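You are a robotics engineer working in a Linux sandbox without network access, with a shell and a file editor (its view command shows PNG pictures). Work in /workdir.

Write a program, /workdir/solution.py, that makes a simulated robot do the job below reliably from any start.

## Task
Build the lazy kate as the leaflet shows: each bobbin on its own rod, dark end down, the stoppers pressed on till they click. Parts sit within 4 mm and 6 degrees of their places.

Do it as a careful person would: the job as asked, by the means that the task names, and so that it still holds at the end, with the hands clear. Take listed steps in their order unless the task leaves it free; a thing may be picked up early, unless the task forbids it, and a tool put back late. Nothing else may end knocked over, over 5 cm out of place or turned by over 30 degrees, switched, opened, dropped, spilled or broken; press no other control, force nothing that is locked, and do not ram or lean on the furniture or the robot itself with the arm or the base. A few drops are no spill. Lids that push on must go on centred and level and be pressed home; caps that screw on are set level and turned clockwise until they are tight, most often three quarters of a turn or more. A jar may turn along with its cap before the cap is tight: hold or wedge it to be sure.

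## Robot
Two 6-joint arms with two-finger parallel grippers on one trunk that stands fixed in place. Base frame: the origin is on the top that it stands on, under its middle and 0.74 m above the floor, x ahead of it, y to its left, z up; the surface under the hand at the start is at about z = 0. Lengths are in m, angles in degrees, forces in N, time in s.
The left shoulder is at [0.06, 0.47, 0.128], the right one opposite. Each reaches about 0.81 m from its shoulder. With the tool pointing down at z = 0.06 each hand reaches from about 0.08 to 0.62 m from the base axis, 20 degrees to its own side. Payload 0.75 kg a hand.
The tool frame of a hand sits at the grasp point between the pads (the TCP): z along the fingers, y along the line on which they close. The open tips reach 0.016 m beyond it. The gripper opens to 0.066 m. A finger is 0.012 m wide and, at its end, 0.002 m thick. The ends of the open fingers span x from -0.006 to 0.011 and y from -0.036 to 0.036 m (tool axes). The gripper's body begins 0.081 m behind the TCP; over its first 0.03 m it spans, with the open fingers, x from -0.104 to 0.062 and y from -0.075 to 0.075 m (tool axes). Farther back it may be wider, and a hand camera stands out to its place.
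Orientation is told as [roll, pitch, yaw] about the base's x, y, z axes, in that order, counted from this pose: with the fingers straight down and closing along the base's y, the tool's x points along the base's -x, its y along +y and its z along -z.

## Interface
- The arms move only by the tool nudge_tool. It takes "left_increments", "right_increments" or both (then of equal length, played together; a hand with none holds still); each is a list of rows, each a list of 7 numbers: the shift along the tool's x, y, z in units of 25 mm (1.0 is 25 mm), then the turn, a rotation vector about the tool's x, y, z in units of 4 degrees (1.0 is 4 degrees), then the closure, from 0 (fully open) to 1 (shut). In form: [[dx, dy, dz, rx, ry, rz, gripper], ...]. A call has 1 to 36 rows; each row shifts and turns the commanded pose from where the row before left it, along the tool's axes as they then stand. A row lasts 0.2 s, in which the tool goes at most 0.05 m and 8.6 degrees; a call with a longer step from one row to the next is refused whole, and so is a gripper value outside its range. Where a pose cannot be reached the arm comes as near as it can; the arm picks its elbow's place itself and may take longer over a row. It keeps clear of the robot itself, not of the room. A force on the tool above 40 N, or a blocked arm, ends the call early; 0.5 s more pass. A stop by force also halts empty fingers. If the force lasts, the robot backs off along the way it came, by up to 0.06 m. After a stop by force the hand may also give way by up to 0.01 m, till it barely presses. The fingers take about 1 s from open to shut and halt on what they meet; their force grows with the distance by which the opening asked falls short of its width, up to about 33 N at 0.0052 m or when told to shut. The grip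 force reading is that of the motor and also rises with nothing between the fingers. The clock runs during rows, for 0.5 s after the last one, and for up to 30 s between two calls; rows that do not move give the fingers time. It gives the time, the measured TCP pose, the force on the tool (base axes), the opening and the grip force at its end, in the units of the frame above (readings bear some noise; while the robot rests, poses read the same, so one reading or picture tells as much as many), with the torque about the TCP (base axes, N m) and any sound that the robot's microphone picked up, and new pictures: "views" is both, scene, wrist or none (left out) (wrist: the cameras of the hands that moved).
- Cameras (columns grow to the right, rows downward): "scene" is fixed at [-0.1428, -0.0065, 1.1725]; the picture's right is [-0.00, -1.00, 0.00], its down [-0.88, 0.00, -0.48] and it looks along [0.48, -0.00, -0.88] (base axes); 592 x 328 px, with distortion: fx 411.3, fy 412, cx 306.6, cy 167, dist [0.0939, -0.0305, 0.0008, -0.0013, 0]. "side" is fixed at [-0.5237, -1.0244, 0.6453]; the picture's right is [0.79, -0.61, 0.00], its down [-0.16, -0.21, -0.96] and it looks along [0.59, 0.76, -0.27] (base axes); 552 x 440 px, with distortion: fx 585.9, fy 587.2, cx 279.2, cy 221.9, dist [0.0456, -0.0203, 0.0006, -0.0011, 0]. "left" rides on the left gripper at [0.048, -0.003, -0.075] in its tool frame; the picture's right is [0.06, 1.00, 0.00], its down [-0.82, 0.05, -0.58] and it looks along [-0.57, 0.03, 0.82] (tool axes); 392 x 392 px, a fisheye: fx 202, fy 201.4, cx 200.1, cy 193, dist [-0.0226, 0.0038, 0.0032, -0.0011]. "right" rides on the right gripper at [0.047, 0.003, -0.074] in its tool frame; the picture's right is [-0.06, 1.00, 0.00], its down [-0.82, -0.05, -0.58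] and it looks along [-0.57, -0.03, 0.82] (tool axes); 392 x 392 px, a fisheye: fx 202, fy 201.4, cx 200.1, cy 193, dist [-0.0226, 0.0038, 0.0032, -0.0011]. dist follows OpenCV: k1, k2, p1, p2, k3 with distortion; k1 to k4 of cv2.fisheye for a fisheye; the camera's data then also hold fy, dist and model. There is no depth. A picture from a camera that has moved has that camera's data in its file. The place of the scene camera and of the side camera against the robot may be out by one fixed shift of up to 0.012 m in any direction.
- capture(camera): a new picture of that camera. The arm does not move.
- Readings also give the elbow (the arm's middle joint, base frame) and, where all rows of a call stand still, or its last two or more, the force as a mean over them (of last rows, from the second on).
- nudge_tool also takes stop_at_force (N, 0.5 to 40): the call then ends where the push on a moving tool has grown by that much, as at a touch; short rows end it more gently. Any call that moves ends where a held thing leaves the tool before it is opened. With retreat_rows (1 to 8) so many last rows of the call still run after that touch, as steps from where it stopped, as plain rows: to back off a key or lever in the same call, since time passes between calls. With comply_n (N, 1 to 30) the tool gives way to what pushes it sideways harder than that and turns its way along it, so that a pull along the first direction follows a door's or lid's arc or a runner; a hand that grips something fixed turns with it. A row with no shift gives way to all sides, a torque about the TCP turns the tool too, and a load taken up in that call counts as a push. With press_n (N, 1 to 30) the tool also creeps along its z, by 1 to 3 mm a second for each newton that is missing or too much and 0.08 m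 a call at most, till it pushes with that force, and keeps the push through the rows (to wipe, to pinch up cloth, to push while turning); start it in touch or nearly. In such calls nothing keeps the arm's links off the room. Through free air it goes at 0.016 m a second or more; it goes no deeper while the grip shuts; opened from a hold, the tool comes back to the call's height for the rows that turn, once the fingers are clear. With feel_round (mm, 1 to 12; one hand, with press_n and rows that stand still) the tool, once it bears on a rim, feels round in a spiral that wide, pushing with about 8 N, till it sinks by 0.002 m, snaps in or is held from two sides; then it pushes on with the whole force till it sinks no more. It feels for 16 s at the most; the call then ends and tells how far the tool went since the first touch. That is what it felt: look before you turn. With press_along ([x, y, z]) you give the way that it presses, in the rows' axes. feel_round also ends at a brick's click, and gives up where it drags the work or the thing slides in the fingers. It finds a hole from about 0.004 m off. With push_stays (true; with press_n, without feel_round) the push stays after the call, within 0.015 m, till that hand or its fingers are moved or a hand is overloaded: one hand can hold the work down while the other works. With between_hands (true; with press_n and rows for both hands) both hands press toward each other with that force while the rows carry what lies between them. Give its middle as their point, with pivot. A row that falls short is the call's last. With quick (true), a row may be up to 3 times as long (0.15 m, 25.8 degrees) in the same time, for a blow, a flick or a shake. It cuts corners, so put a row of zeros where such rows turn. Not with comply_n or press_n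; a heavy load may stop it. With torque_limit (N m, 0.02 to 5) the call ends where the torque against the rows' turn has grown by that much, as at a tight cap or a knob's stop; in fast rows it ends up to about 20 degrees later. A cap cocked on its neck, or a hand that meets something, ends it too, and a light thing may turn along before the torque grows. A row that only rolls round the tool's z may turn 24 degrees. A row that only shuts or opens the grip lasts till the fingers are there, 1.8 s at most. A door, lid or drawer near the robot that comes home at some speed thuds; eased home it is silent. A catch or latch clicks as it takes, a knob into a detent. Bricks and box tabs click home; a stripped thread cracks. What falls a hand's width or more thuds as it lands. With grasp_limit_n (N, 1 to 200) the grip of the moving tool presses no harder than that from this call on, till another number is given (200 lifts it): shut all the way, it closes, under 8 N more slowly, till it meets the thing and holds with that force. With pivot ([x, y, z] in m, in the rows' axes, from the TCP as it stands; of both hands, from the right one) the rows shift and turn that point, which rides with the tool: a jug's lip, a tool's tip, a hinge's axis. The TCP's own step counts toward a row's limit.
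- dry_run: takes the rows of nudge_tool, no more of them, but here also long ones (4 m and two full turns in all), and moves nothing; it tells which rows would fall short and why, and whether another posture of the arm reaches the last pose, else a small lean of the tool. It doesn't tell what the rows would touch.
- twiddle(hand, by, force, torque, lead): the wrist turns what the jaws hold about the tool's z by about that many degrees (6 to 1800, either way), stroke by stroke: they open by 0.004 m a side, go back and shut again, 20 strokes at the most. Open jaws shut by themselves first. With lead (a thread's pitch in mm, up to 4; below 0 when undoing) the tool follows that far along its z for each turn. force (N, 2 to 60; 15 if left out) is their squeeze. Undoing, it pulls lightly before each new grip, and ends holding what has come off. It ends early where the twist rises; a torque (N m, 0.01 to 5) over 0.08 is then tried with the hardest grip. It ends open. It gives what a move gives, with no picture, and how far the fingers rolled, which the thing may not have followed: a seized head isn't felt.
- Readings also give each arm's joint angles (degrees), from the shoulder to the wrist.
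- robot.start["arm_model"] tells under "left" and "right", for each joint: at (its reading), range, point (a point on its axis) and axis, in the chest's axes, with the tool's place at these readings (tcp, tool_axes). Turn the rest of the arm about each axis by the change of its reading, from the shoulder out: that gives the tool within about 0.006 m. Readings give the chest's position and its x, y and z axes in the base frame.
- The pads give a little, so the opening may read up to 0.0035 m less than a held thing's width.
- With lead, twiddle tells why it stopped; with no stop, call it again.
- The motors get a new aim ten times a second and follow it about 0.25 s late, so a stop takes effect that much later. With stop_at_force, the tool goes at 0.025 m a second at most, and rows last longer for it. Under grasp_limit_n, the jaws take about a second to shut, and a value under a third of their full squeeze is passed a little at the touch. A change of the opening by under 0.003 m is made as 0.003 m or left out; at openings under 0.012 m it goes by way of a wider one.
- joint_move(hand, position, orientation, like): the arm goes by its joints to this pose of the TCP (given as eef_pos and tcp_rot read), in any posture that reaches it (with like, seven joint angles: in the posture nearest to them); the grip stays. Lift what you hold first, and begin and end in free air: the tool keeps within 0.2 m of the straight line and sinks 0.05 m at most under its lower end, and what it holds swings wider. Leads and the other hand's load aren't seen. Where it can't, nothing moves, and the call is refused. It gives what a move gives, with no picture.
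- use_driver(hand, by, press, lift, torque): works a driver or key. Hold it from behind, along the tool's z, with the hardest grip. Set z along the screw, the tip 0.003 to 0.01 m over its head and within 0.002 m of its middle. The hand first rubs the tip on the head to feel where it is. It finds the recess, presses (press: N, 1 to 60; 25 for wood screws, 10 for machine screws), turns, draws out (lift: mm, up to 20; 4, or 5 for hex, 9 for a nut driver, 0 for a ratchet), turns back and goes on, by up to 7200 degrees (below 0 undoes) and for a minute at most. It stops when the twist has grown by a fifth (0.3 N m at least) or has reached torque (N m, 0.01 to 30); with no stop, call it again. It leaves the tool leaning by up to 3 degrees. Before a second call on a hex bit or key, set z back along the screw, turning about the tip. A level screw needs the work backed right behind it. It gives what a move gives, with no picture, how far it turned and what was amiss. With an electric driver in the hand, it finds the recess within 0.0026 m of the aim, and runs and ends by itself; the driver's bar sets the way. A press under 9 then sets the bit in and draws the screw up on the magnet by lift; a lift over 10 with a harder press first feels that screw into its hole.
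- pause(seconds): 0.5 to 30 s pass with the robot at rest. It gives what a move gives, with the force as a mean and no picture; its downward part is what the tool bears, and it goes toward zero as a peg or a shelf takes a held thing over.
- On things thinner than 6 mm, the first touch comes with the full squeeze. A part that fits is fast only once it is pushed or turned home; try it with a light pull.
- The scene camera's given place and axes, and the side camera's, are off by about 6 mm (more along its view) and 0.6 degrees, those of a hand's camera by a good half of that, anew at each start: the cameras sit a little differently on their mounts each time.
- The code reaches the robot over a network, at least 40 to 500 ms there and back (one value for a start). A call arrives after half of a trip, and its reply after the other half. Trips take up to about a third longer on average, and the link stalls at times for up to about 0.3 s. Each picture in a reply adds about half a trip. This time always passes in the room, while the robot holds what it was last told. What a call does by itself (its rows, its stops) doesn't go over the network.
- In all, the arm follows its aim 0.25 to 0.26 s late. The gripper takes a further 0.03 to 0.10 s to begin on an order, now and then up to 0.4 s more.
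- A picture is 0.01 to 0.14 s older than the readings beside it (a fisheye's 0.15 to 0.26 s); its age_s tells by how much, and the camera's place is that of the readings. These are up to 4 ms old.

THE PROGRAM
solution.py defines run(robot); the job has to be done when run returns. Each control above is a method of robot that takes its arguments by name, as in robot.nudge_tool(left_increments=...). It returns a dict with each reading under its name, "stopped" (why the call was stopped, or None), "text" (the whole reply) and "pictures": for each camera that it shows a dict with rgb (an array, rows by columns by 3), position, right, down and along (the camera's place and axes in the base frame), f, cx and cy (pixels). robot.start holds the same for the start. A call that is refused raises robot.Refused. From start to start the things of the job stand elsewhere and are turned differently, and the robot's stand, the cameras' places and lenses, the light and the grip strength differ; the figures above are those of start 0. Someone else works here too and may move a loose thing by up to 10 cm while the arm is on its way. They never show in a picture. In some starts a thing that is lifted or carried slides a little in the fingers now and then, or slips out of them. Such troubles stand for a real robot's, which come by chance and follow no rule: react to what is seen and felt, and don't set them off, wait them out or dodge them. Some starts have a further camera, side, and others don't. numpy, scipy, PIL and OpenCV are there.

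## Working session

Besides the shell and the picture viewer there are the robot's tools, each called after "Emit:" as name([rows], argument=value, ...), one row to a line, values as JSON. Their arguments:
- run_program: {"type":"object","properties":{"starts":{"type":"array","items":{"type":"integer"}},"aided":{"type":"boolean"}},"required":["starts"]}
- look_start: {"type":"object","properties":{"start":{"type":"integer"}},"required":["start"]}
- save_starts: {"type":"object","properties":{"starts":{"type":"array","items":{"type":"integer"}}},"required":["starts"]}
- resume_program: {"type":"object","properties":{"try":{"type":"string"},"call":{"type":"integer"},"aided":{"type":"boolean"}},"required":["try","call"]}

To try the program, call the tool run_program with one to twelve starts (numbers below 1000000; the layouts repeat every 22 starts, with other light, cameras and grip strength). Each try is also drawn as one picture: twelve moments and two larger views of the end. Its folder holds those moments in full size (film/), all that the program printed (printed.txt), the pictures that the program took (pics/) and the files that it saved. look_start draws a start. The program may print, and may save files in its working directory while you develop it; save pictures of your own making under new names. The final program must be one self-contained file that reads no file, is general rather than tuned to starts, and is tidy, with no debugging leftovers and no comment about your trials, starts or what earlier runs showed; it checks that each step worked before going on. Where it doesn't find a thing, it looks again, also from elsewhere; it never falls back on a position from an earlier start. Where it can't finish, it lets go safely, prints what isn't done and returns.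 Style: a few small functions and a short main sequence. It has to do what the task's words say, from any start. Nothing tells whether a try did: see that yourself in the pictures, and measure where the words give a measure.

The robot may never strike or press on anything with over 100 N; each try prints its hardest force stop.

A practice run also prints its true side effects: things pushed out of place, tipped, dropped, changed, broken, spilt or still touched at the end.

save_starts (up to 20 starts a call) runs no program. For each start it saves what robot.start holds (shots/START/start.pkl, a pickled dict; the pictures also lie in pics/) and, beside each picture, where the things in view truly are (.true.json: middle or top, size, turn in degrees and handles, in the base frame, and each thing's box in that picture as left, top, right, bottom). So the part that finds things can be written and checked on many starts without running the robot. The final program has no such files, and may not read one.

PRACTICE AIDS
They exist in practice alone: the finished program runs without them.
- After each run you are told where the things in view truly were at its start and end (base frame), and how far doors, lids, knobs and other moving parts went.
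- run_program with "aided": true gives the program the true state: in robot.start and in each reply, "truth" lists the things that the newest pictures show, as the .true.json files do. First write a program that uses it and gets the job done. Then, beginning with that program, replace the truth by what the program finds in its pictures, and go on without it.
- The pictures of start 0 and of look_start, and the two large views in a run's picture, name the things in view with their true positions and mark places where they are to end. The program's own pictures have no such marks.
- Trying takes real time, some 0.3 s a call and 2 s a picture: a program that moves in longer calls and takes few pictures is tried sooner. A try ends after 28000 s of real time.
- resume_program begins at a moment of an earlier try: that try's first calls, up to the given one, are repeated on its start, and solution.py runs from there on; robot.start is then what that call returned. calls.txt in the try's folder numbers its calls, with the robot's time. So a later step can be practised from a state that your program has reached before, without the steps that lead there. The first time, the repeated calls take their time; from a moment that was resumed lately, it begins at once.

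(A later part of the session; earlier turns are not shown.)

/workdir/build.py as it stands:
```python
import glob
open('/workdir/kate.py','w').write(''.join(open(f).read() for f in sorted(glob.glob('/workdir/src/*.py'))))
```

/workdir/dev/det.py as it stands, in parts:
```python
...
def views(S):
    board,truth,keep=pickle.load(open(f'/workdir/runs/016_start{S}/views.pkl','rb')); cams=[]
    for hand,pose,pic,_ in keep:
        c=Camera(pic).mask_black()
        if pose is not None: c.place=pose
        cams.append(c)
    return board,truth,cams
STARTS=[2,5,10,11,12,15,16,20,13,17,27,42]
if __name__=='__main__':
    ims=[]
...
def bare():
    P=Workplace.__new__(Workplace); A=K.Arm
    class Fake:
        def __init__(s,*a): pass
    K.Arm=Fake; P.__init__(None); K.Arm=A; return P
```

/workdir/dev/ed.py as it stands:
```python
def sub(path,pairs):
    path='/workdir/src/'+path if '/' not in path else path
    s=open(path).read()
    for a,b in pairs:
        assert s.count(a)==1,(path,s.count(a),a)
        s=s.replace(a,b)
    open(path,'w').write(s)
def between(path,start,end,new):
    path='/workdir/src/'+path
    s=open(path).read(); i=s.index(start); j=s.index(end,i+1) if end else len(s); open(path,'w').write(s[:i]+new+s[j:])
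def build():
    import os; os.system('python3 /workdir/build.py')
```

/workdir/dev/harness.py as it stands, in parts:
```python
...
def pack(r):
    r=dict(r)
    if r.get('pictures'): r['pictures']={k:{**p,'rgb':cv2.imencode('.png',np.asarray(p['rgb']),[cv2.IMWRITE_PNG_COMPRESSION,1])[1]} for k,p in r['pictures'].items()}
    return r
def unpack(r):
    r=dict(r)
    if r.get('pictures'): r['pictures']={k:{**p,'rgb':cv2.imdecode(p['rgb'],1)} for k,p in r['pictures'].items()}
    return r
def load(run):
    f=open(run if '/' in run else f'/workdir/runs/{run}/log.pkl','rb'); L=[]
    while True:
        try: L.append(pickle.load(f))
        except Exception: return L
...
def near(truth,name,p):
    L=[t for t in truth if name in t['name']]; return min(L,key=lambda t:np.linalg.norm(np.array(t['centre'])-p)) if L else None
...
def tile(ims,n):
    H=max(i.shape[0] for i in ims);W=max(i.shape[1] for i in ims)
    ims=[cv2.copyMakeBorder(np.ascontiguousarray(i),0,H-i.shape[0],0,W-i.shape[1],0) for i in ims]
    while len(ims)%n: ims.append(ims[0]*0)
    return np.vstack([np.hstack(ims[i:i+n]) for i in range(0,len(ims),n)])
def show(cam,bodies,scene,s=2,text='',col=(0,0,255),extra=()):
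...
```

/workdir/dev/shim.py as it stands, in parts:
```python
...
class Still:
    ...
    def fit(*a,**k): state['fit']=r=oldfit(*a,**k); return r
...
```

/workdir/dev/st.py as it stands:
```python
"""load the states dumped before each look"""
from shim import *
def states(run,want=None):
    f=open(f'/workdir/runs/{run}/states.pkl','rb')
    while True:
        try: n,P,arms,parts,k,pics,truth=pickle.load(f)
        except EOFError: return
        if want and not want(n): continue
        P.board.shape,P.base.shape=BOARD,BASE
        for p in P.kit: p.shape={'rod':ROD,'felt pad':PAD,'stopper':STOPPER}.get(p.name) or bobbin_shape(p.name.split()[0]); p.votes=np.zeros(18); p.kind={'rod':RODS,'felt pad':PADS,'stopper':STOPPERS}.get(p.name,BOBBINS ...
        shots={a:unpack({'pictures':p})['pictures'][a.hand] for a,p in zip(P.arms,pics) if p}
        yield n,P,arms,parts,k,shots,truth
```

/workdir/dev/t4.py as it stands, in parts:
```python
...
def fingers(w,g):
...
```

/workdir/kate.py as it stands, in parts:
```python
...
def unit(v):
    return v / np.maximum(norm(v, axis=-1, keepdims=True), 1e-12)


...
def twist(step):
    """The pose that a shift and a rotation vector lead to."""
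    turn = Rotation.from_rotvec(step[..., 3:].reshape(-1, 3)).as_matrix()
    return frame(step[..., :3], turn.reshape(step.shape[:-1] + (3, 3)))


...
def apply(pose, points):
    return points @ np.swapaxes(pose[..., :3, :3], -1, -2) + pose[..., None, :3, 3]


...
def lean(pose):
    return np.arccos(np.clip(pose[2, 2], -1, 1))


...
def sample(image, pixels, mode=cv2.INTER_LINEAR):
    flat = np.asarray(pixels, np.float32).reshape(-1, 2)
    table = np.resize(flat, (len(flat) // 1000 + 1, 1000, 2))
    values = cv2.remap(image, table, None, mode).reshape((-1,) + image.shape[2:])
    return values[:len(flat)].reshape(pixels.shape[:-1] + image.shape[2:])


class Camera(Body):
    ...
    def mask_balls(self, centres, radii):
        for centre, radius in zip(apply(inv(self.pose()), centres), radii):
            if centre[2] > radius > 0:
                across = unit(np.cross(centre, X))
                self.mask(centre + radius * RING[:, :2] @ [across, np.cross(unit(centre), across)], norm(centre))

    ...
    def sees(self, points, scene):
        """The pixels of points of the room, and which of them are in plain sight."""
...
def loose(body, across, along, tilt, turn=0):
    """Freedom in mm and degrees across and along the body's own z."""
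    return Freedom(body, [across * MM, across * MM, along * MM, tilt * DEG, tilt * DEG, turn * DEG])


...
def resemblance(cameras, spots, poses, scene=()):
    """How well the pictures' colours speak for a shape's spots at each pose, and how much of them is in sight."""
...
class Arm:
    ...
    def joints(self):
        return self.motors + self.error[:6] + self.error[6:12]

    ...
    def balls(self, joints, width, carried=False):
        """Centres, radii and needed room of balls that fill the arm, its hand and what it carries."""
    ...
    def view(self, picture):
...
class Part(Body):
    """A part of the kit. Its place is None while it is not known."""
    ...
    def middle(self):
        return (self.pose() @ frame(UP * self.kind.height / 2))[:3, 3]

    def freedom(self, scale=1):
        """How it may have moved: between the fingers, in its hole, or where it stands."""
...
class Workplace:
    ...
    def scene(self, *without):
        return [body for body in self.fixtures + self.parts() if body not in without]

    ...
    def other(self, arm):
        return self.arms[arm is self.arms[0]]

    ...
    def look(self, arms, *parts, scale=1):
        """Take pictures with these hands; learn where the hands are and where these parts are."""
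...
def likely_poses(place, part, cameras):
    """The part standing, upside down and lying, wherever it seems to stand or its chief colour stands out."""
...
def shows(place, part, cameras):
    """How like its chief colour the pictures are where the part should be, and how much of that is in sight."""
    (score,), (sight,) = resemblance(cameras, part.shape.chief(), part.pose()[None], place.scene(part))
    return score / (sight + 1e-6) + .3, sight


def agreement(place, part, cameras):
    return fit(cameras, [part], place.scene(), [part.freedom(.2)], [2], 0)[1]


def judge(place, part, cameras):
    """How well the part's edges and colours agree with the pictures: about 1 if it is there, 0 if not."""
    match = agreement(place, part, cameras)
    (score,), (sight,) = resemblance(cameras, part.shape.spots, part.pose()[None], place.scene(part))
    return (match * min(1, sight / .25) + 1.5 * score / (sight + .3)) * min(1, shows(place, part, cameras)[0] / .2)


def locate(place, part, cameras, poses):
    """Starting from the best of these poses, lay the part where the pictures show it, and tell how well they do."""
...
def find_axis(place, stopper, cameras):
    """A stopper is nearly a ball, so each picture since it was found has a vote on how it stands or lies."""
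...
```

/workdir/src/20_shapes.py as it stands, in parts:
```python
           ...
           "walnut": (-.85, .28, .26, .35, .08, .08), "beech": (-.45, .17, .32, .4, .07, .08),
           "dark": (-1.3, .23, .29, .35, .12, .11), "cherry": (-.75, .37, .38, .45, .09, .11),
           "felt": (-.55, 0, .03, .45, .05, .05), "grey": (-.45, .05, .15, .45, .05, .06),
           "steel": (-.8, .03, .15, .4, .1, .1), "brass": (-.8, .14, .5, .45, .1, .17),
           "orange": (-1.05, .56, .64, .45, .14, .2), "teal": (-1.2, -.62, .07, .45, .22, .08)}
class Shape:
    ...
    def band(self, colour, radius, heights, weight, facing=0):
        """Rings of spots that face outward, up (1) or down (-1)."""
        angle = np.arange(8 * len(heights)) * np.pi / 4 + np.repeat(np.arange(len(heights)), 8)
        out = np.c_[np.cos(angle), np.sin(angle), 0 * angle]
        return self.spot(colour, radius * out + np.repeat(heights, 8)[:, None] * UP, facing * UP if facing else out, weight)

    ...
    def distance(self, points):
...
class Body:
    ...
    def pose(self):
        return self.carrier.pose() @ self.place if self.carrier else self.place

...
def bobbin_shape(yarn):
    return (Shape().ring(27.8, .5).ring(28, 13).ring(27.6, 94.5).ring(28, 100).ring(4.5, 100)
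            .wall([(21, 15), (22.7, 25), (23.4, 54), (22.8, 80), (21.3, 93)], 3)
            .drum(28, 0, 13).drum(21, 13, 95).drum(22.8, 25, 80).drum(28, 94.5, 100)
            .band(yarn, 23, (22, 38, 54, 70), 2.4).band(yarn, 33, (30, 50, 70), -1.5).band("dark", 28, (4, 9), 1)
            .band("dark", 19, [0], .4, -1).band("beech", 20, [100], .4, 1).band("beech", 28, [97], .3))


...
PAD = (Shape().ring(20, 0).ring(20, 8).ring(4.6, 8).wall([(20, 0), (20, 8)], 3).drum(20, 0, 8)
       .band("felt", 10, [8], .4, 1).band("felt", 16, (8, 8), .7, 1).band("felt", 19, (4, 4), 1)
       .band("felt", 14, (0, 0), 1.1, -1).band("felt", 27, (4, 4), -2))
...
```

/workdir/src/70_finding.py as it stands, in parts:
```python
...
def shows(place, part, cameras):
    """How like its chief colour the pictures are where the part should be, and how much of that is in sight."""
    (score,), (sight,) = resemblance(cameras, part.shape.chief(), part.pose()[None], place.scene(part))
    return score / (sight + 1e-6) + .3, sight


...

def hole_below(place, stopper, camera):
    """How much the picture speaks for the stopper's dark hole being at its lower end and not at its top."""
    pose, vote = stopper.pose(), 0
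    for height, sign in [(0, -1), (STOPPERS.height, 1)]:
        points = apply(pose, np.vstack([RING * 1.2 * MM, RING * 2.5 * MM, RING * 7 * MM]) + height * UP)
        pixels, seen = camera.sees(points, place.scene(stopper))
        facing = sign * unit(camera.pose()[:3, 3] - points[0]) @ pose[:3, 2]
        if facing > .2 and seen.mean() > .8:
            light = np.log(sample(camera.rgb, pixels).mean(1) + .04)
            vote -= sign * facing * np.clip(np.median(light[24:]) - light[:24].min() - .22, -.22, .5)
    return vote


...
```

```bash
cd /workdir/dev; cat > cache.py <<'E'
"""cache states after their look: python3 cache.py OUT EVERY runs..."""
from st import *
if __name__=='__main__':
  out=open(sys.argv[1],'wb'); every=int(sys.argv[2])
  for run in sys.argv[3:]:
    for i,(n,P,arms,parts,k,shots,truth) in enumerate(states(run)):
        if not parts or not (k.get('scale',1)>1 or i%every==0 or parts[0].seat and not isinstance(parts[0].carrier,Arm) and len(arms)==2): continue
        Arm.camera=lambda a:a.view(shots[a]); P.look(arms,*parts,**k)
        pickle.dump((run,n,P,arms,parts,k,{a:pack({'pictures':{'x':s}}) for a,s in shots.items()},truth),out)
def cached(*files):
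    for f in files:
        f=open(f,'rb')
        while True:
            try: run,n,P,arms,parts,k,shots,truth=pickle.load(f)
            except EOFError: break
            P.board.shape,P.base.shape=BOARD,BASE
            for p in P.kit: p.shape={'rod':ROD,'felt pad':PAD,'stopper':STOPPER}.get(p.name) or bobbin_shape(p.name.split()[0]); p.kind={'rod':RODS,'felt pad':PADS,'stopper':STOPPERS}.get(p.name,BOBBINS)
            shots={a:unpack(s)['pictures']['x'] for a,s in shots.items()}
            def cams(arms=arms,shots=shots,P=P):
                C=[a.view(shots[a]) for a in arms]
                for a,c in zip(arms,C): c.mask_balls(*P.other(a).balls(P.other(a).joints(),P.other(a).width)[:2]); c.put(c.pose())
                return C
            yield run,n,P,arms,parts,k,cams,truth
E
export OMP_NUM_THREADS=1 OPENBLAS_NUM_THREADS=1
time (python3 cache.py /tmp/c1.pkl 7 019_start0 019_start2 019_start4 019_start10 019_start12 019_start20 & python3 cache.py /tmp/c2.pkl 7 019_start1 019_start3 019_start8 019_start9 019_start11 019_start16; wait); ls -la /tmp/c?.pkl
```

```text
-rw-r--r-- 1 agent agent 233594301 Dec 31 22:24 /tmp/c1.pkl
-rw-r--r-- 1 agent agent 221874055 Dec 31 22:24 /tmp/c2.pkl
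real	3m2.581s
user	5m57.121s
sys	0m4.273s
```

```bash
cd /workdir/dev; cat > col.py <<'E'
from cache import *
import collections
H=collections.defaultdict(list); J=collections.defaultdict(list)
for run,n,P,arms,parts,k,cams,truth in cached('/tmp/c1.pkl','/tmp/c2.pkl'):
    p=parts[0]; t=near(truth,p.name.split()[-1],p.middle())
    if abs(lean(p.pose())/DEG-t['tilt'])>6: continue
    C=cams(); held=isinstance(p.carrier,Arm)
    S=p.shape.spots; pts=apply(p.pose(),S[:,:3]); nr=S[:,3:6]@p.pose()[:3,:3].T
    for a,c in zip(arms,C):
        u,seen=c.sees(pts,P.scene(p)); f=(unit(c.pose()[:3,3]-pts)*nr).sum(1); ok=seen&(f>.4)&(S[:,7]>0)
        r,g,b=np.log(sample(cv2.GaussianBlur(c.rgb,(0,0),.5),u)+.04).T; col=np.c_[(r+g+b)/3,r-g,g-b]
        for lab in set(S[ok,6]):
            for up in (0,1):
                m=ok&(S[:,6]==lab)&((np.abs(nr[:,2])>.7)==up)
                if m.any(): H[list(COLOURS)[int(lab)],'own' if p.carrier is a else 'watch' if held else 'seated' if p.seat else 'free',up].append(col[m])
pickle.dump(dict(H),open('/tmp/col.pkl','wb'))
np.set_printoptions(precision=2)
for k in sorted(H):
    A=np.vstack(H[k]); K0=np.array(COLOURS[k[0]]); like=np.exp(-.35*(((A-K0[:3])/K0[3:])**2).sum(1))
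    if len(H[k])>4: print('%-24s'%str(k),len(H[k]),*np.percentile(A,[10,50,90],axis=0).T,'like %.2f'%like.mean())
print(COLOURS)
E
python3 col.py
```

```text
('beech', 'free', 0)     91 [-1.43 -1.1  -0.74] [0.18 0.22 0.27] [0.36 0.41 0.46] like 0.23
('beech', 'free', 1)     13 [-0.83 -0.51 -0.04] [0.   0.2  0.25] [0.22 0.37 0.42] like 0.49
('beech', 'own', 0)      134 [-1.91 -1.6  -1.16] [0.15 0.2  0.27] [0.27 0.38 0.46] like 0.07
('beech', 'seated', 0)   73 [-1.18 -0.91 -0.64] [0.19 0.24 0.28] [0.37 0.41 0.47] like 0.32
('beech', 'seated', 1)   39 [-0.54 -0.35 -0.21] [0.13 0.17 0.23] [0.24 0.29 0.36] like 0.74
('beech', 'watch', 0)    78 [-1.43 -0.8  -0.56] [0.16 0.21 0.26] [0.29 0.37 0.42] like 0.43
('beech', 'watch', 1)    6 [-0.5  -0.38 -0.31] [0.15 0.16 0.23] [0.25 0.28 0.32] like 0.81
('brass', 'own', 0)      98 [-1.67 -1.28 -0.94] [0.3  0.38 0.53] [0.9  0.98 1.12] like 0.02
('brass', 'watch', 0)    62 [-1.78 -1.36 -1.16] [0.29 0.38 0.54] [0.8  0.92 1.16] like 0.04
('cherry', 'free', 0)    65 [-1.82 -1.41 -1.03] [0.29 0.41 0.47] [0.37 0.45 0.51] like 0.30
('cherry', 'free', 1)    51 [-0.84 -0.61 -0.39] [0.26 0.34 0.4 ] [0.23 0.3  0.37] like 0.64
('cherry', 'own', 0)     107 [-1.89 -1.45 -1.17] [0.38 0.44 0.5 ] [0.42 0.48 0.54] like 0.23
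('cherry', 'own', 1)     78 [-1.03 -0.73 -0.5 ] [0.21 0.3  0.37] [0.14 0.23 0.35] like 0.42
('cherry', 'seated', 0)  77 [-1.38 -1.11 -0.88] [0.44 0.48 0.52] [0.45 0.51 0.56] like 0.30
('cherry', 'seated', 1)  65 [-0.76 -0.6  -0.4 ] [0.28 0.36 0.43] [0.26 0.33 0.43] like 0.70
('cherry', 'watch', 0)   78 [-1.76 -1.37 -0.87] [0.09 0.37 0.47] [0.16 0.36 0.5 ] like 0.33
('dark', 'free', 0)      87 [-1.82 -1.44 -1.16] [0.2  0.27 0.34] [0.18 0.27 0.36] like 0.64
('dark', 'own', 0)       134 [-1.62 -1.22 -0.97] [0.24 0.3  0.35] [0.19 0.29 0.36] like 0.65
('dark', 'seated', 0)    69 [-1.68 -1.32 -1.05] [0.26 0.32 0.38] [0.2  0.29 0.37] like 0.64
('dark', 'watch', 0)     77 [-1.79 -1.37 -1.06] [0.26 0.32 0.4 ] [0.23 0.32 0.44] like 0.56
('felt', 'free', 0)      45 [-1.63 -1.1  -0.86] [0.01 0.06 0.1 ] [0.05 0.11 0.17] like 0.21
('felt', 'free', 1)      5 [-0.71 -0.48 -0.34] [0.01 0.02 0.03] [0.01 0.02 0.03] like 0.89
('felt', 'own', 0)       111 [-1.6  -1.33 -1.11] [-0.01  0.04  0.08] [0.06 0.11 0.17] like 0.15
('felt', 'seated', 0)    72 [-1.47 -1.16 -0.93] [0.02 0.06 0.1 ] [0.01 0.04 0.08] like 0.32
('felt', 'seated', 1)    49 [-0.68 -0.53 -0.4 ] [-0.02  0.01  0.05] [-0.01  0.02  0.05] like 0.81
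('felt', 'watch', 0)     75 [-1.79 -1.06 -0.71] [-0.02  0.02  0.09] [0.02 0.05 0.12] like 0.42
('felt', 'watch', 1)     31 [-1.21 -0.68 -0.39] [-0.02  0.01  0.06] [-0.01  0.03  0.07] like 0.66
('grey', 'free', 0)      15 [-1.07 -0.79 -0.49] [0.03 0.07 0.12] [0.15 0.2  0.25] like 0.51
('grey', 'own', 0)       40 [-1.3  -0.89 -0.56] [0.05 0.08 0.12] [0.15 0.21 0.25] like 0.40
('grey', 'seated', 0)    24 [-0.83 -0.61 -0.44] [0.05 0.09 0.12] [0.14 0.18 0.24] like 0.62
('grey', 'watch', 0)     28 [-0.88 -0.53 -0.35] [0.03 0.07 0.11] [0.12 0.16 0.2 ] like 0.73
('orange', 'free', 0)    48 [-1.64 -1.34 -1.09] [0.5  0.56 0.62] [0.53 0.72 0.87] like 0.67
('orange', 'own', 0)     51 [-1.81 -1.4  -1.05] [0.52 0.58 0.62] [0.55 0.75 0.88] like 0.61
('orange', 'seated', 0)  24 [-1.41 -1.23 -0.98] [0.53 0.59 0.64] [0.55 0.68 0.85] like 0.79
('orange', 'watch', 0)   24 [-1.51 -1.12 -0.89] [0.22 0.57 0.63] [0.18 0.71 0.8 ] like 0.72
('steel', 'free', 0)     44 [-0.9  -0.64 -0.21] [-0.    0.05  0.1 ] [0.01 0.1  0.24] like 0.64
('steel', 'own', 0)      105 [-1.6  -0.77 -0.14] [-0.01  0.03  0.1 ] [0.01 0.06 0.21] like 0.43
('steel', 'seated', 0)   72 [-1.19 -0.79 -0.27] [0.   0.06 0.24] [0.02 0.12 0.27] like 0.57
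('steel', 'watch', 0)    69 [-1.52 -0.76 -0.16] [-0.01  0.03  0.1 ] [0.01 0.07 0.18] like 0.52
('teal', 'free', 0)      28 [-1.76 -1.5  -1.19] [-0.78 -0.64 -0.49] [0.05 0.09 0.14] like 0.69
('teal', 'own', 0)       44 [-1.94 -1.56 -1.29] [-0.79 -0.67 -0.51] [0.05 0.1  0.15] like 0.62
('teal', 'seated', 0)    25 [-1.55 -1.34 -1.07] [-0.72 -0.6  -0.4 ] [0.05 0.09 0.16] like 0.73
('teal', 'watch', 0)     26 [-1.73 -1.35 -1.05] [-0.8  -0.68 -0.36] [0.02 0.06 0.1 ] like 0.70
{'mat': (-0.7, -0.22, 0.1, 0.5, 0.08, 0.06), 'pine': (-0.3, 0.1, 0.23, 0.35, 0.06, 0.06), 'walnut': (-0.85, 0.28, 0.26, 0.35, 0.08, 0.08), 'beech': (-0.45, 0.17, 0.32, 0.4, 0.07, 0.08), 'dark': (-1.3, 0.23, 0.29, 0.35, 0.12, 0.11), 'cherry': (-0.75, 0.37, 0.38, 0.45, 0.09, 0.11), 'felt': (-0.55, 0, 0.03, 0.45, 0.05, 0.05), 'grey': (-0.45, 0.05, 0.15, 0.45, 0.05, 0.06), 'steel': (-0.8, 0.03, 0.15, 0.4, 0.1, 0.1), 'brass': (-0.8, 0.14, 0.5, 0.45, 0.1, 0.17), 'orange': (-1.05, 0.56, 0.64, 0.45, 0.14, 0.2), 'teal': (-1.2, -0.62, 0.07, 0.45, 0.22, 0.08)}
```

```bash
cd /workdir/dev; cat det.py | head -40; ls ../runs | grep 016; cat > det9.py <<'E'
from det import *
use=[0,1,2,3,6]
if os.environ.get('COL'): K.COLOURS.update(eval(os.environ['COL']))
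for S in map(int,sys.argv[1:]):
    P=bare(); b,truth,cams=views(S); P.board.place=b
    fit([cams[2]],P.scene(),P.scene(),[loose(cams[2],8,10,.7,.7)],(10,3,2)); cs=[cams[i] for i in use]; out=''
    for p in P.kit[6:]+[Part('stopper',STOPPERS,STOPPER),Part('felt pad',PADS,PAD),Part('rod',RODS,ROD)]:
        m=locate(P,p,cs,likely_poses(P,p,cs))
        if p not in P.kit: out+=' false %s %.2f'%(p.name[:2],m); continue
        if p.kind is STOPPERS: find_axis(P,p,cs)
        tr=near(truth,p.name.split()[-1],p.middle()); e=norm(p.middle()-tr['centre'])*1e3
        out+=' %s %.2f%s'%(p.name[:2],m,'BAD(%d,%d/%d)'%(e,lean(p.pose())/DEG,tr['tilt']) if e>4 or abs(lean(p.pose())/DEG-tr['tilt'])>6 else '')
        if m<.6: p.place=None
    print(S,out,flush=True)
E
export OMP_NUM_THREADS=1 OPENBLAS_NUM_THREADS=1
(python3 det9.py 2 5 10 11 12 15 16 20 13 17 27 42 > /tmp/a.txt & COL='{"brass":(-1.15,.36,.9,.5,.15,.22),"felt":(-.8,.02,.06,.6,.055,.07),"cherry":(-1,.4,.42,.55,.1,.13),"beech":(-.65,.19,.34,.5,.07,.09),"grey":(-.6,.06,.17,.5,.05,.06)}' python3 det9.py 2 5 10 11 12 15 16 20 13 17 27 42 > /tmp/b.txt; wait); cat /tmp/a.txt; echo; cat /tmp/b.txt
```

```text
from shim import *
import glob
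def views(S):
    board,truth,keep=pickle.load(open(f'/workdir/runs/016_start{S}/views.pkl','rb')); cams=[]
    for hand,pose,pic,_ in keep:
        c=Camera(pic).mask_black()
        if pose is not None: c.place=pose
        cams.append(c)
    return board,truth,cams
STARTS=[2,5,10,11,12,15,16,20,13,17,27,42]
if __name__=='__main__':
    ims=[]
    for S in (15,20):
        b,t,cams=views(S); ims+=[(c.rgb[...,::-1]*255).astype(np.uint8) for i,c in enumerate(cams) if i!=2]
    cv2.imwrite('/workdir/v/a.png',tile(ims,4))
def bare():
    P=Workplace.__new__(Workplace); A=K.Arm
    class Fake:
        def __init__(s,*a): pass
    K.Arm=Fake; P.__init__(None); K.Arm=A; return P
016_start10
016_start11
016_start12
016_start13
016_start15
016_start16
016_start17
016_start2
016_start20
016_start27
016_start42
016_start5
2  gr 1.22 te 1.00 or 1.12 st 1.04 st 1.01 st 1.01 false st 0.45 false fe 0.24 false ro 0.33
5  gr 0.92 te 1.02 or 1.04 st 1.18 st 1.19 st 1.06 false st 0.28 false fe 0.45 false ro 0.25
10  gr 0.97 te 0.88 or 1.13 st 1.07 st 1.02 st 1.00 false st 0.27 false fe 0.18 false ro 0.38
11  gr 1.12 te 1.00 or 1.09 st 1.15 st 1.09 st 1.13 false st 0.35 false fe 0.38 false ro 0.24
12  gr 1.01 te 1.26 or 1.15 st 1.12 st 1.05 st 1.07 false st 0.23 false fe 0.47 false ro -0.04
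15  gr 0.91 te 1.21 or 1.22 st 1.26 st 1.03 st 1.05 false st 0.24 false fe 0.39 false ro 0.44
16  gr 0.95 te 0.88 or 0.99 st 1.10 st 1.06 st 1.05 false st 0.25 false fe 0.48 false ro 0.50
20  gr 0.99 te 1.11 or 1.16 st 1.08 st 1.10 st 0.97 false st 0.20 false fe 0.44 false ro 0.03
13  gr 1.26 te 1.01 or 1.19 st 1.06 st 1.05 st 0.94 false st 0.25 false fe 0.65 false ro 0.12
17  gr 0.80 te 1.05 or 1.04 st 1.08 st 1.02 st 1.02 false st 0.20 false fe 0.44 false ro 0.15
27  gr 1.00 te 0.98 or 1.11 st 1.02 st 0.96 st 1.03 false st 0.18 false fe 0.31 false ro 0.13
42  gr 0.90 te 0.99 or 1.06 st 1.02 st 1.04 st 1.03 false st 0.34 false fe 0.38 false ro 0.29

2  gr 1.16 te 1.05 or 1.15 st 1.12 st 1.00 st 1.07 false st 0.34 false fe 0.63 false ro 0.09
5  gr 0.97 te 1.07 or 1.06 st 1.20 st 1.11 st 1.10 false st 0.23 false fe 0.65 false ro 0.25
10  gr 0.90 te 0.90 or 1.11 st 1.06 st 1.03 st 1.01 false st 0.09 false fe 0.40 false ro 0.02
11  gr 1.05 te 1.03 or 1.11 st 1.08 st 1.13 st 1.14 false st 0.29 false fe 0.75 false ro 0.00
12  gr 0.87 te 1.21 or 1.11 st 1.08 st 1.17 st 0.89 false st -8.05 false fe 0.53 false ro -0.00
15  gr 0.89 te 1.17 or 1.23 st 1.22 st 1.10 st 1.03 false st 0.16 false fe 0.66 false ro 0.01
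16  gr 0.93 te 0.94 or 0.97 st 1.11 st 1.07 st 1.03 false st 0.17 false fe 0.71 false ro 0.03
20  gr 0.84 te 1.13 or 1.23 st 1.10 st 1.00 st 0.95 false st 0.19 false fe 0.49 false ro 0.01
13  gr 1.19 te 1.05 or 1.16 st 1.06 st 1.04 st 0.94 false st 0.00 false fe 0.87 false ro 0.02
17  gr 0.75 te 1.04 or 1.02 st 1.01 st 0.98 st 1.00 false st 0.20 false fe 0.51 false ro 0.01
27  gr 0.29BAD(13,71/0) te 1.02 or 1.12 st 0.99 st 0.98 st 0.97 false st -0.04 false fe 0.36 false ro 0.03
42  gr 0.78 te 1.05 or 1.12 st 1.04 st 1.01 st 1.00 false st 0.25 false fe 0.69 false ro 0.00
```

```bash
cd /workdir/dev; python3 - <<'E'
from ed import *
sub('20_shapes.py',[
('''"cherry": (-.75, .37, .38, .45, .09, .11),
           "felt": (-.55, 0, .03, .45, .05, .05), "grey": (-.45, .05, .15, .45, .05, .06),
           "steel": (-.8, .03, .15, .4, .1, .1), "brass": (-.8, .14, .5, .45, .1, .17),''',
'''"cherry": (-1, .4, .42, .55, .1, .13),
           "felt": (-.55, 0, .03, .45, .05, .05), "shaded felt": (-1.15, .04, .08, .4, .05, .07),
           "grey": (-.5, .06, .16, .45, .05, .06), "steel": (-.75, .04, .1, .5, .08, .1), "brass": (-1.15, .36, .9, .5, .15, .22),'''),
('.band("felt", 19, (4, 4), 1)','.band("shaded felt", 19, (4, 4), 1)')])
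build()
E
cat > jd.py <<'E'
from cache import *
import collections
J=collections.defaultdict(list)
for run,n,P,arms,parts,k,cams,truth in cached('/tmp/c1.pkl','/tmp/c2.pkl'):
    p=parts[0]; t=near(truth,p.name.split()[-1],p.middle()); bad=abs(lean(p.pose())/DEG-t['tilt'])>6
    C=cams(); held=isinstance(p.carrier,Arm)
    key=p.name.split()[-1],'held%d'%len(arms) if held else 'seated' if p.seat else 'free',bad
    J[key].append((agreement(P,p,C),judge(P,p,C),shows(P,p,C)[0]))
    if not bad and J[key][-1][1]<.42: print(run,n,key,np.round(J[key][-1],2).tolist())
np.set_printoptions(precision=2)
for k in sorted(J): A=np.array(J[k]); print(k,len(A),'agree',np.percentile(A[:,0],[0,5,50,100]),'judge',np.percentile(A[:,1],[0,5,50,100]),'shows',np.percentile(A[:,2],[0,5,50]))
E
export OMP_NUM_THREADS=1 OPENBLAS_NUM_THREADS=1
(python3 det9.py 2 5 10 11 12 15 16 20 13 17 27 42 > /tmp/a.txt & python3 jd.py > /tmp/b.txt; wait); cat /tmp/a.txt; grep -c ^019 /tmp/b.txt; grep ^019 /tmp/b.txt | head -30; grep -v ^019 /tmp/b.txt
```

```text
2  gr 1.23 te 1.00 or 1.12 st 1.11 st 1.00 st 1.01 false st 0.33 false fe 0.29 false ro -0.01
5  gr 0.95 te 1.02 or 1.05 st 1.20 st 1.11 st 1.10 false st 0.23 false fe 0.52 false ro -0.00
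10  gr 0.96 te 0.87 or 1.11 st 1.06 st 1.03 st 1.01 false st 0.09 false fe 0.29 false ro -0.01
11  gr 1.14 te 0.99 or 1.09 st 1.08 st 1.13 st 1.14 false st 0.29 false fe 0.40 false ro 0.02
12  gr 0.93 te 1.25 or 1.14 st 1.11 st 1.17 st 0.89 false st -8.03 false fe 0.47 false ro -0.00
15  gr 0.89 te 1.21 or 1.22 st 1.23 st 1.10 st 1.04 false st 0.17 false fe 0.32 false ro 0.02
16  gr 0.98 te 0.89 or 1.00 st 1.11 st 1.07 st 1.03 false st 0.17 false fe 0.48 false ro 0.05
20  gr 0.91 te 1.09 or 1.19 st 1.10 st 1.00 st 0.95 false st 0.19 false fe 0.39 false ro -0.00
13  gr 1.27 te 1.03 or 1.19 st 1.05 st 1.04 st 0.94 false st -0.01 false fe 0.63 false ro -0.00
17  gr 0.77 te 1.06 or 1.06 st 1.03 st 0.97 st 1.02 false st 0.19 false fe 0.41 false ro 0.00
27  gr 1.00 te 1.01 or 1.11 st 1.01 st 0.99 st 0.96 false st -0.06 false fe 0.47 false ro 0.00
42  gr 0.83 te 1.01 or 1.06 st 1.05 st 1.01 st 1.00 false st 0.22 false fe 0.28 false ro -0.00
10
019_start2 158 ('pad', 'held1', np.False_) [0.88, 0.16, 0.04]
019_start2 203 ('pad', 'held1', np.False_) [0.72, 0.37, 0.09]
019_start2 249 ('pad', 'free', np.False_) [0.85, 0.02, 0.01]
019_start2 252 ('pad', 'held1', np.False_) [0.38, 0.03, 0.01]
019_start2 403 ('bobbin', 'seated', np.False_) [0.15, -0.0, 0.01]
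019_start10 38 ('bobbin', 'free', np.False_) [0.24, 0.42, 0.29]
019_start1 498 ('stopper', 'free', np.False_) [0.04, -0.06, 0.05]
019_start16 591 ('stopper', 'free', np.False_) [0.17, 0.21, 0.34]
019_start16 605 ('stopper', 'free', np.False_) [0.01, -0.0, 0.0]
019_start16 609 ('stopper', 'free', np.False_) [0.0, -0.0, 0.0]
('bobbin', 'free', np.False_) 97 agree [0.24 0.63 0.75 0.89] judge [0.42 0.63 1.01 1.33] shows [0.25 0.37 0.61]
('bobbin', 'held1', np.False_) 58 agree [0.42 0.58 0.69 0.82] judge [0.58 0.63 0.89 1.18] shows [0.25 0.33 0.53]
('bobbin', 'held1', np.True_) 7 agree [0.15 0.15 0.22 0.3 ] judge [-0.76 -0.49  0.19  0.65] shows [0.3  0.33 0.53]
('bobbin', 'held2', np.False_) 78 agree [0.29 0.48 0.63 0.72] judge [0.52 0.72 0.96 1.23] shows [0.31 0.47 0.63]
('bobbin', 'held2', np.True_) 3 agree [0.09 0.09 0.12 0.15] judge [-0.62 -0.61 -0.57 -0.47] shows [0.13 0.13 0.15]
('bobbin', 'seated', np.False_) 37 agree [0.15 0.54 0.61 0.76] judge [-0.    0.86  1.04  1.2 ] shows [0.01 0.54 0.72]
('pad', 'free', np.False_) 45 agree [0.74 0.75 0.81 0.87] judge [0.02 0.86 1.21 1.4 ] shows [0.01 0.58 0.81]
('pad', 'held1', np.False_) 36 agree [0.38 0.58 0.75 0.91] judge [0.03 0.32 1.01 1.28] shows [0.01 0.08 0.86]
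('pad', 'held2', np.False_) 75 agree [0.44 0.52 0.67 0.78] judge [0.65 0.73 0.99 1.27] shows [0.44 0.48 0.72]
('pad', 'seated', np.False_) 36 agree [0.74 0.78 0.84 0.89] judge [1.16 1.21 1.4  1.52] shows [0.62 0.63 0.83]
('rod', 'free', np.False_) 44 agree [0.58 0.64 0.71 0.82] judge [0.79 0.8  0.95 1.14] shows [0.3 0.3 0.3]
('rod', 'held1', np.False_) 36 agree [0.64 0.66 0.75 0.82] judge [0.71 0.85 1.02 1.16] shows [0.68 0.74 0.9 ]
('rod', 'held2', np.False_) 69 agree [0.51 0.57 0.66 0.81] judge [0.54 0.66 0.84 1.11] shows [0.3 0.3 0.7]
('rod', 'seated', np.False_) 36 agree [0.56 0.59 0.69 0.78] judge [0.64 0.76 0.89 1.18] shows [0.3 0.3 0.3]
('stopper', 'free', np.False_) 65 agree [0.   0.19 0.87 0.93] judge [-0.06  0.29  1.17  1.36] shows [0.   0.31 0.59]
('stopper', 'free', np.True_) 3 agree [0.37 0.38 0.46 0.5 ] judge [0.58 0.58 0.63 0.71] shows [0.41 0.42 0.5 ]
('stopper', 'held1', np.False_) 36 agree [0.44 0.56 0.87 0.93] judge [0.53 0.8  1.07 1.26] shows [0.28 0.37 0.5 ]
('stopper', 'held2', np.False_) 78 agree [0.44 0.54 0.65 0.79] judge [0.5  0.61 0.85 1.02] shows [0.28 0.36 0.48]
('stopper', 'seated', np.False_) 48 agree [0.6  0.68 0.77 0.85] judge [0.53 0.72 1.11 1.28] shows [0.49 0.5  0.62]
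```

```bash
cd /workdir/dev; cat > sh.py <<'E'
from cache import *
want=[(a.split(':')[0],int(n)) for a in sys.argv[1:] for n in a.split(':')[1].split(',')]; ims=[]
for run,n,P,arms,parts,k,cams,truth in cached('/tmp/c1.pkl','/tmp/c2.pkl'):
    if (run,n) in want:
        for c in cams(): ims.append(show(c,[parts[0]],P.scene(),1.2,f'{run} {n}'))
cv2.imwrite('/workdir/v/a.jpg',tile(ims,3))
E
python3 sh.py 019_start2:158,249,252 019_start10:38 019_start16:591,605; sed -n 1,200p ../runs/019_start2/spy.txt | grep -n "^\[24[0-9]\|^\[25[0-9]" | cut -c1-200; grep "^\[3[0-9] \|^\[4[0-5] " ../runs/019_start10/spy.txt | cut -c1-200
```

```text
129:[241 519s]   look lr 1450 0.67 d 1 0 felt pad l1.1/0 e[ 4.3 -3.2  0.6] 
130:[241 519s]   judge 1.25 shows 0.70 1.11
131:[241 519s] SEATED ([0.325, 0.07, 0.043], 0, [0.039, 0.047]) False
132:[242 519s]   stock fe 0.48/0.3 st 0.77/0.2 st 0.76/0.2
133:[242 519s] PICK felt pad left [280. 305.  21.] grip 55 az 20 tilt 55 least 1
134:[245 530s]   look l 346 0.72 d 1 felt pad l0.4/0 e[ 6.1 -2.7 -0.1] 
135:[245 530s]   judge 1.01 shows 0.52 0.55
136:[245 530s]   stock fe 0.52/0.5
137:[247 534s]   look l 281 0.71 d 1 felt pad l0.4/0 e[ 6.3 -3.1 -0.2] 
138:[249 537s]   look l 183 0.72 d 3 felt pad l0.1/0 e[ 4.9 -2.  -0.4] 
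139:[252 544s]   look l 215 0.64 d 1 felt pad l1.3/0 e[ 1.9 -2.8  0.6] 
140:[252 544s]   width 0.0342
141:[252 544s] INSERT the left felt pad
142:[253 548s]   way 0 az 10
143:[256 557s]   look lr 1097 0.68 d 5 1 felt pad l0.6/1 e[ 4.2  0.6 -0.4]; rod l0.5/0 e[ 3.6 -1.1  2. ] @[ 0.2  0.9 24.6] F[0.1 1.1 1. ]
144:[259 562s]   look lr 1172 0.66 d 1 1 felt pad l1.4/2 e[ 4.6 -0.4 -0.2]; rod l0.4/0 e[ 3.6 -1.3  1.6] @[-1.4  0.3 13.3] F[-0.9 -0.4  2.5]
[30 98s]   look r 395 0.69 d 1 teal bobbin l1.1/22 e[-0.   5.9  3.7] 
[32 101s]   look r 334 0.63 d 0 teal bobbin l0.2/22 e[-1.5  6.4  3.3] 
[34 104s]   look r 305 0.62 d 1 teal bobbin l0.9/22 e[-1.1  6.8  2.7] 
[38 110s]   look r 487 0.59 d 1 teal bobbin l3.7/0 e[8.9 1.9 0.4] 
[39 110s]   stock fe 0.81/0.3 fe 0.84/0.3 fe 0.80/0.3 or 0.61/0.1 st 0.64/0.2 st 0.83/0.2
[39 110s] PICK rod left [371. 258.  88.] grip 45 az 10 tilt 45 least 1
[43 130s]   look l 475 0.75 d 2 rod l1.4/0 e[ 4.3  2.9 -0.1] 
[43 130s]   judge 0.89 shows 0.30 0.00
[43 130s]   stock fe 0.70/0.1 fe 0.77/0.5 fe 0.67/0.1
[45 133s]   look l 367 0.70 d 0 rod l0.9/0 e[ 4.7  2.9 -0.5] 
```

View /workdir/v/a.jpg

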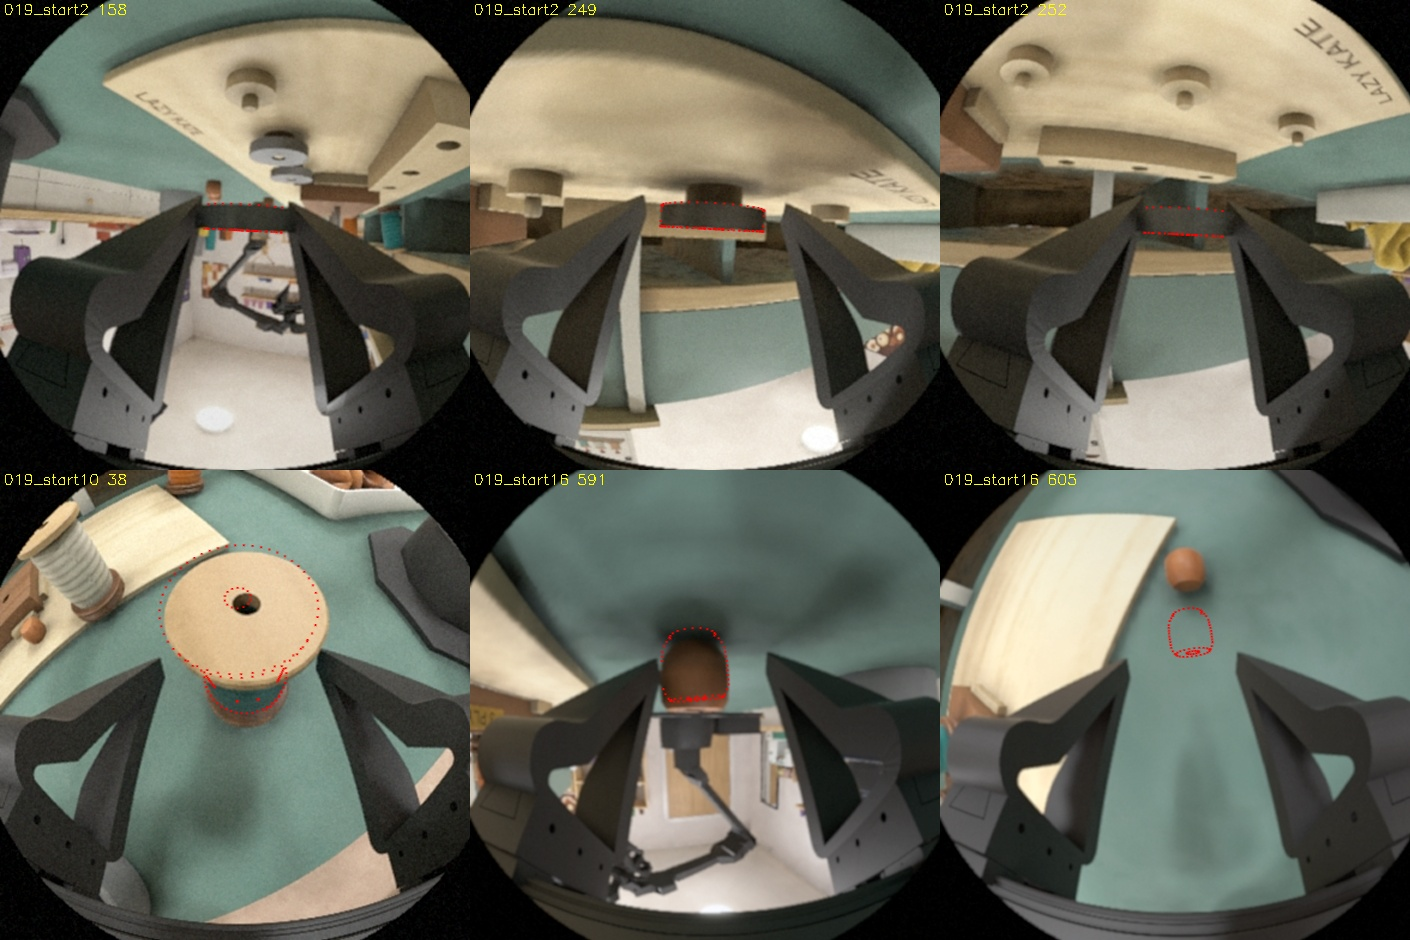

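```bash
cd /workdir/dev; python3 - <<'E'
from ed import *
sub('70_finding.py',[
('return score / (sight + 1e-6) + .3, sight','return score / (sight + .05) + .3, sight'),
('''def hole_below(''','''def find_in_hand(place, part, cameras):
    """Lay a held part anew, wherever it may have slid or turned between the fingers."""
    arm, results = part.carrier, [(judge(place, part, cameras) + .05, part.place)]
    steps = RANDOM.normal(size=(3000, 6)) * (12 * MM, 0, 12 * MM, 0, 25 * DEG, 0) * RANDOM.uniform(.2, 1.3, (3000, 1))
    places = twist(steps) @ part.place
    scores = resemblance(cameras, part.shape.spots, arm.pose() @ places)[0]
    scores[part.shape.distance(inv(places)[:, :3, 3]) > 10 * MM] = -np.inf
    for _ in range(12):
        part.place = places[scores.argmax()]
        scores[norm((steps - steps[scores.argmax()]) * (1, 1, 1, 0, .04, 0), axis=1) < 7 * MM] = -np.inf
        for scale, reach in ((3, 16), (2, 8)):
            fit(cameras, [part], place.scene(), [part.freedom(scale)], (reach, 3))
        results.append((judge(place, part, cameras), part.place))
    merit, part.place = max(results, key=lambda result: result[0])
    return merit


def hole_below(''')])
build()
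E
cat > slide.py <<'E'
from cache import *
import collections
J=collections.defaultdict(list); R=np.random.default_rng(1); i=0
for run,n,P,arms,parts,k,cams,truth in cached(sys.argv[1]):
    p=parts[0]
    if not isinstance(p.carrier,Arm): continue
    t=near(truth,p.name.split()[-1],p.middle()); bad=abs(lean(p.pose())/DEG-t['tilt'])>6; i+=1
    if not bad and i%int(sys.argv[2]): continue
    C=cams(); good=p.place
    if bad:
        a0=agreement(P,p,C); m=find_in_hand(P,p,C); print(run,n,p.name,len(arms),'was %.2f now %.2f merit %.2f lean %.0f/%d'%(a0,agreement(P,p,C),m,lean(p.pose())/DEG,t['tilt']),(p.middle()-t['centre'])*1e3); continue
    big=p.kind.height>.05; step=R.uniform(-1,1,6)*((15 if big else 6)*MM,0,(15 if big else 6)*MM,0,(35 if big else 15)*DEG,0)*R.uniform(.3,1)
    p.place=twist(step)@good
    fit(C,[p],P.scene(),[p.freedom(1)],(13,3)); a1=agreement(P,p,C); j1=judge(P,p,C)
    def err(): return norm((p.place-good)[:3,3])*1e3,np.arccos(min(1,p.place[:3,2]@good[:3,2]))/DEG
    e1=err(); t0=time.time(); m=find_in_hand(P,p,C); e2=err()
    J[p.name.split()[-1],len(arms)].append((a1,j1,*e1,m,*e2,time.time()-t0))
pickle.dump(dict(J),open(sys.argv[1]+'.out','wb'))
E
cat > slide2.py <<'E'
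import pickle,numpy as np
np.set_printoptions(precision=2,suppress=True,linewidth=200)
A=pickle.load(open('/tmp/c1.pkl.out','rb'));B=pickle.load(open('/tmp/c2.pkl.out','rb'))
for k in sorted(A):
    X=np.array(A[k]+B.get(k,[])); off=(X[:,2]>2)|(X[:,3]>4); off2=(X[:,5]>2)|(X[:,6]>4)
    print(k,len(X),'off after look',off.sum(),'agree',np.percentile(X[off,0],[0,50,90,100]),'judge',np.percentile(X[off,1],[0,50,90,100]),'| off after search',off2.sum(),'t %.1f'%X[:,7].mean())
    print('     ',*[x[4:7] for x in X[off2]][:7])
E
export OMP_NUM_THREADS=1 OPENBLAS_NUM_THREADS=1
time (python3 slide.py /tmp/c1.pkl 2 > /tmp/a.txt & python3 slide.py /tmp/c2.pkl 2 > /tmp/b.txt; wait); cat /tmp/a.txt /tmp/b.txt; python3 slide2.py
```

```text
019_start2 348 teal bobbin 1 was 0.15 now 0.60 merit 0.90 lean 57/59 [ 4.3 -3.4  0.2]
019_start2 354 teal bobbin 2 was 0.15 now 0.44 merit 0.68 lean 51/53 [ 4.5 -2.9  2.2]
019_start2 360 teal bobbin 2 was 0.12 now 0.43 merit 0.73 lean 55/55 [ 4.1 -2.9  2.1]
019_start2 381 teal bobbin 2 was 0.09 now 0.21 merit 0.45 lean 90/93 [ 4.8 -4.5 -8.7]
019_start10 27 teal bobbin 1 was 0.28 now 0.64 merit 0.71 lean 36/36 [5.1 2.2 1.1]
019_start10 30 teal bobbin 1 was 0.30 now 0.71 merit 0.98 lean 22/22 [3.7 3.9 1.3]
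019_start20 333 teal bobbin 1 was 0.16 now 0.70 merit 0.92 lean 9/9 [12.6 -8.3 -1.3]
019_start3 44 teal bobbin 1 was 0.30 now 0.62 merit 0.89 lean 30/31 [ 15.8 -21.1  -0.8]
019_start16 27 teal bobbin 1 was 0.22 now 0.59 merit 0.58 lean 32/33 [-1.   2.8  1.2]
019_start16 31 teal bobbin 1 was 0.21 now 0.70 merit 0.89 lean 18/19 [-0.9 -1.1  2.1]
('bobbin', 1) 27 off after look 21 agree [0.09 0.31 0.46 0.57] judge [-0.33  0.43  0.66  0.9 ] | off after search 0 t 0.6
     
('bobbin', 2) 40 off after look 27 agree [0.1  0.2  0.33 0.46] judge [-0.16  0.28  0.64  0.87] | off after search 1 t 1.2
      [0.92 6.3  3.3 ]
('pad', 1) 20 off after look 10 agree [0.34 0.65 0.79 0.93] judge [0.25 0.74 0.98 1.06] | off after search 5 t 0.4
      [ 0.96 11.7  13.43] [ 1.14 24.86  4.36] [0.91 1.77 4.32] [0.93 3.45 3.76] [ 1.07 16.34  1.6 ]
('pad', 2) 37 off after look 16 agree [0.23 0.37 0.5  0.52] judge [0.16 0.59 0.79 0.86] | off after search 2 t 0.7
      [0.84 2.02 3.98] [ 0.59 25.87  6.91]
('rod', 1) 19 off after look 19 agree [0.35 0.49 0.74 0.76] judge [0.09 0.63 1.02 1.04] | off after search 4 t 0.5
      [1.02 1.26 4.62] [1.01 2.07 1.2 ] [1.08 2.57 2.87] [1.09 4.83 3.01]
('rod', 2) 32 off after look 27 agree [0.23 0.36 0.52 0.6 ] judge [0.02 0.37 0.57 0.66] | off after search 4 t 0.8
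      [ 0.69 22.85  4.3 ] [0.8  2.97 0.07] [ 0.64 11.93  0.09] [0.79 3.28 0.08]
('stopper', 1) 21 off after look 5 agree [0.29 0.64 0.7  0.7 ] judge [0.41 0.89 0.91 0.91] | off after search 2 t 0.4
      [ 1.09 16.53 71.76] [ 0.91  6.7  17.84]
('stopper', 2) 37 off after look 16 agree [0.36 0.55 0.59 0.63] judge [0.59 0.74 0.84 0.88] | off after search 9 t 0.6
      [ 0.81 15.62 81.95] [0.9  1.47 9.09] [0.89 1.71 7.16] [ 0.71  5.45 25.66] [0.87 1.03 4.24] [ 0.99  2.07 10.53] [ 0.87  3.25 12.89]
real	1m52.833s
user	3m30.824s
sys	0m2.741s
```

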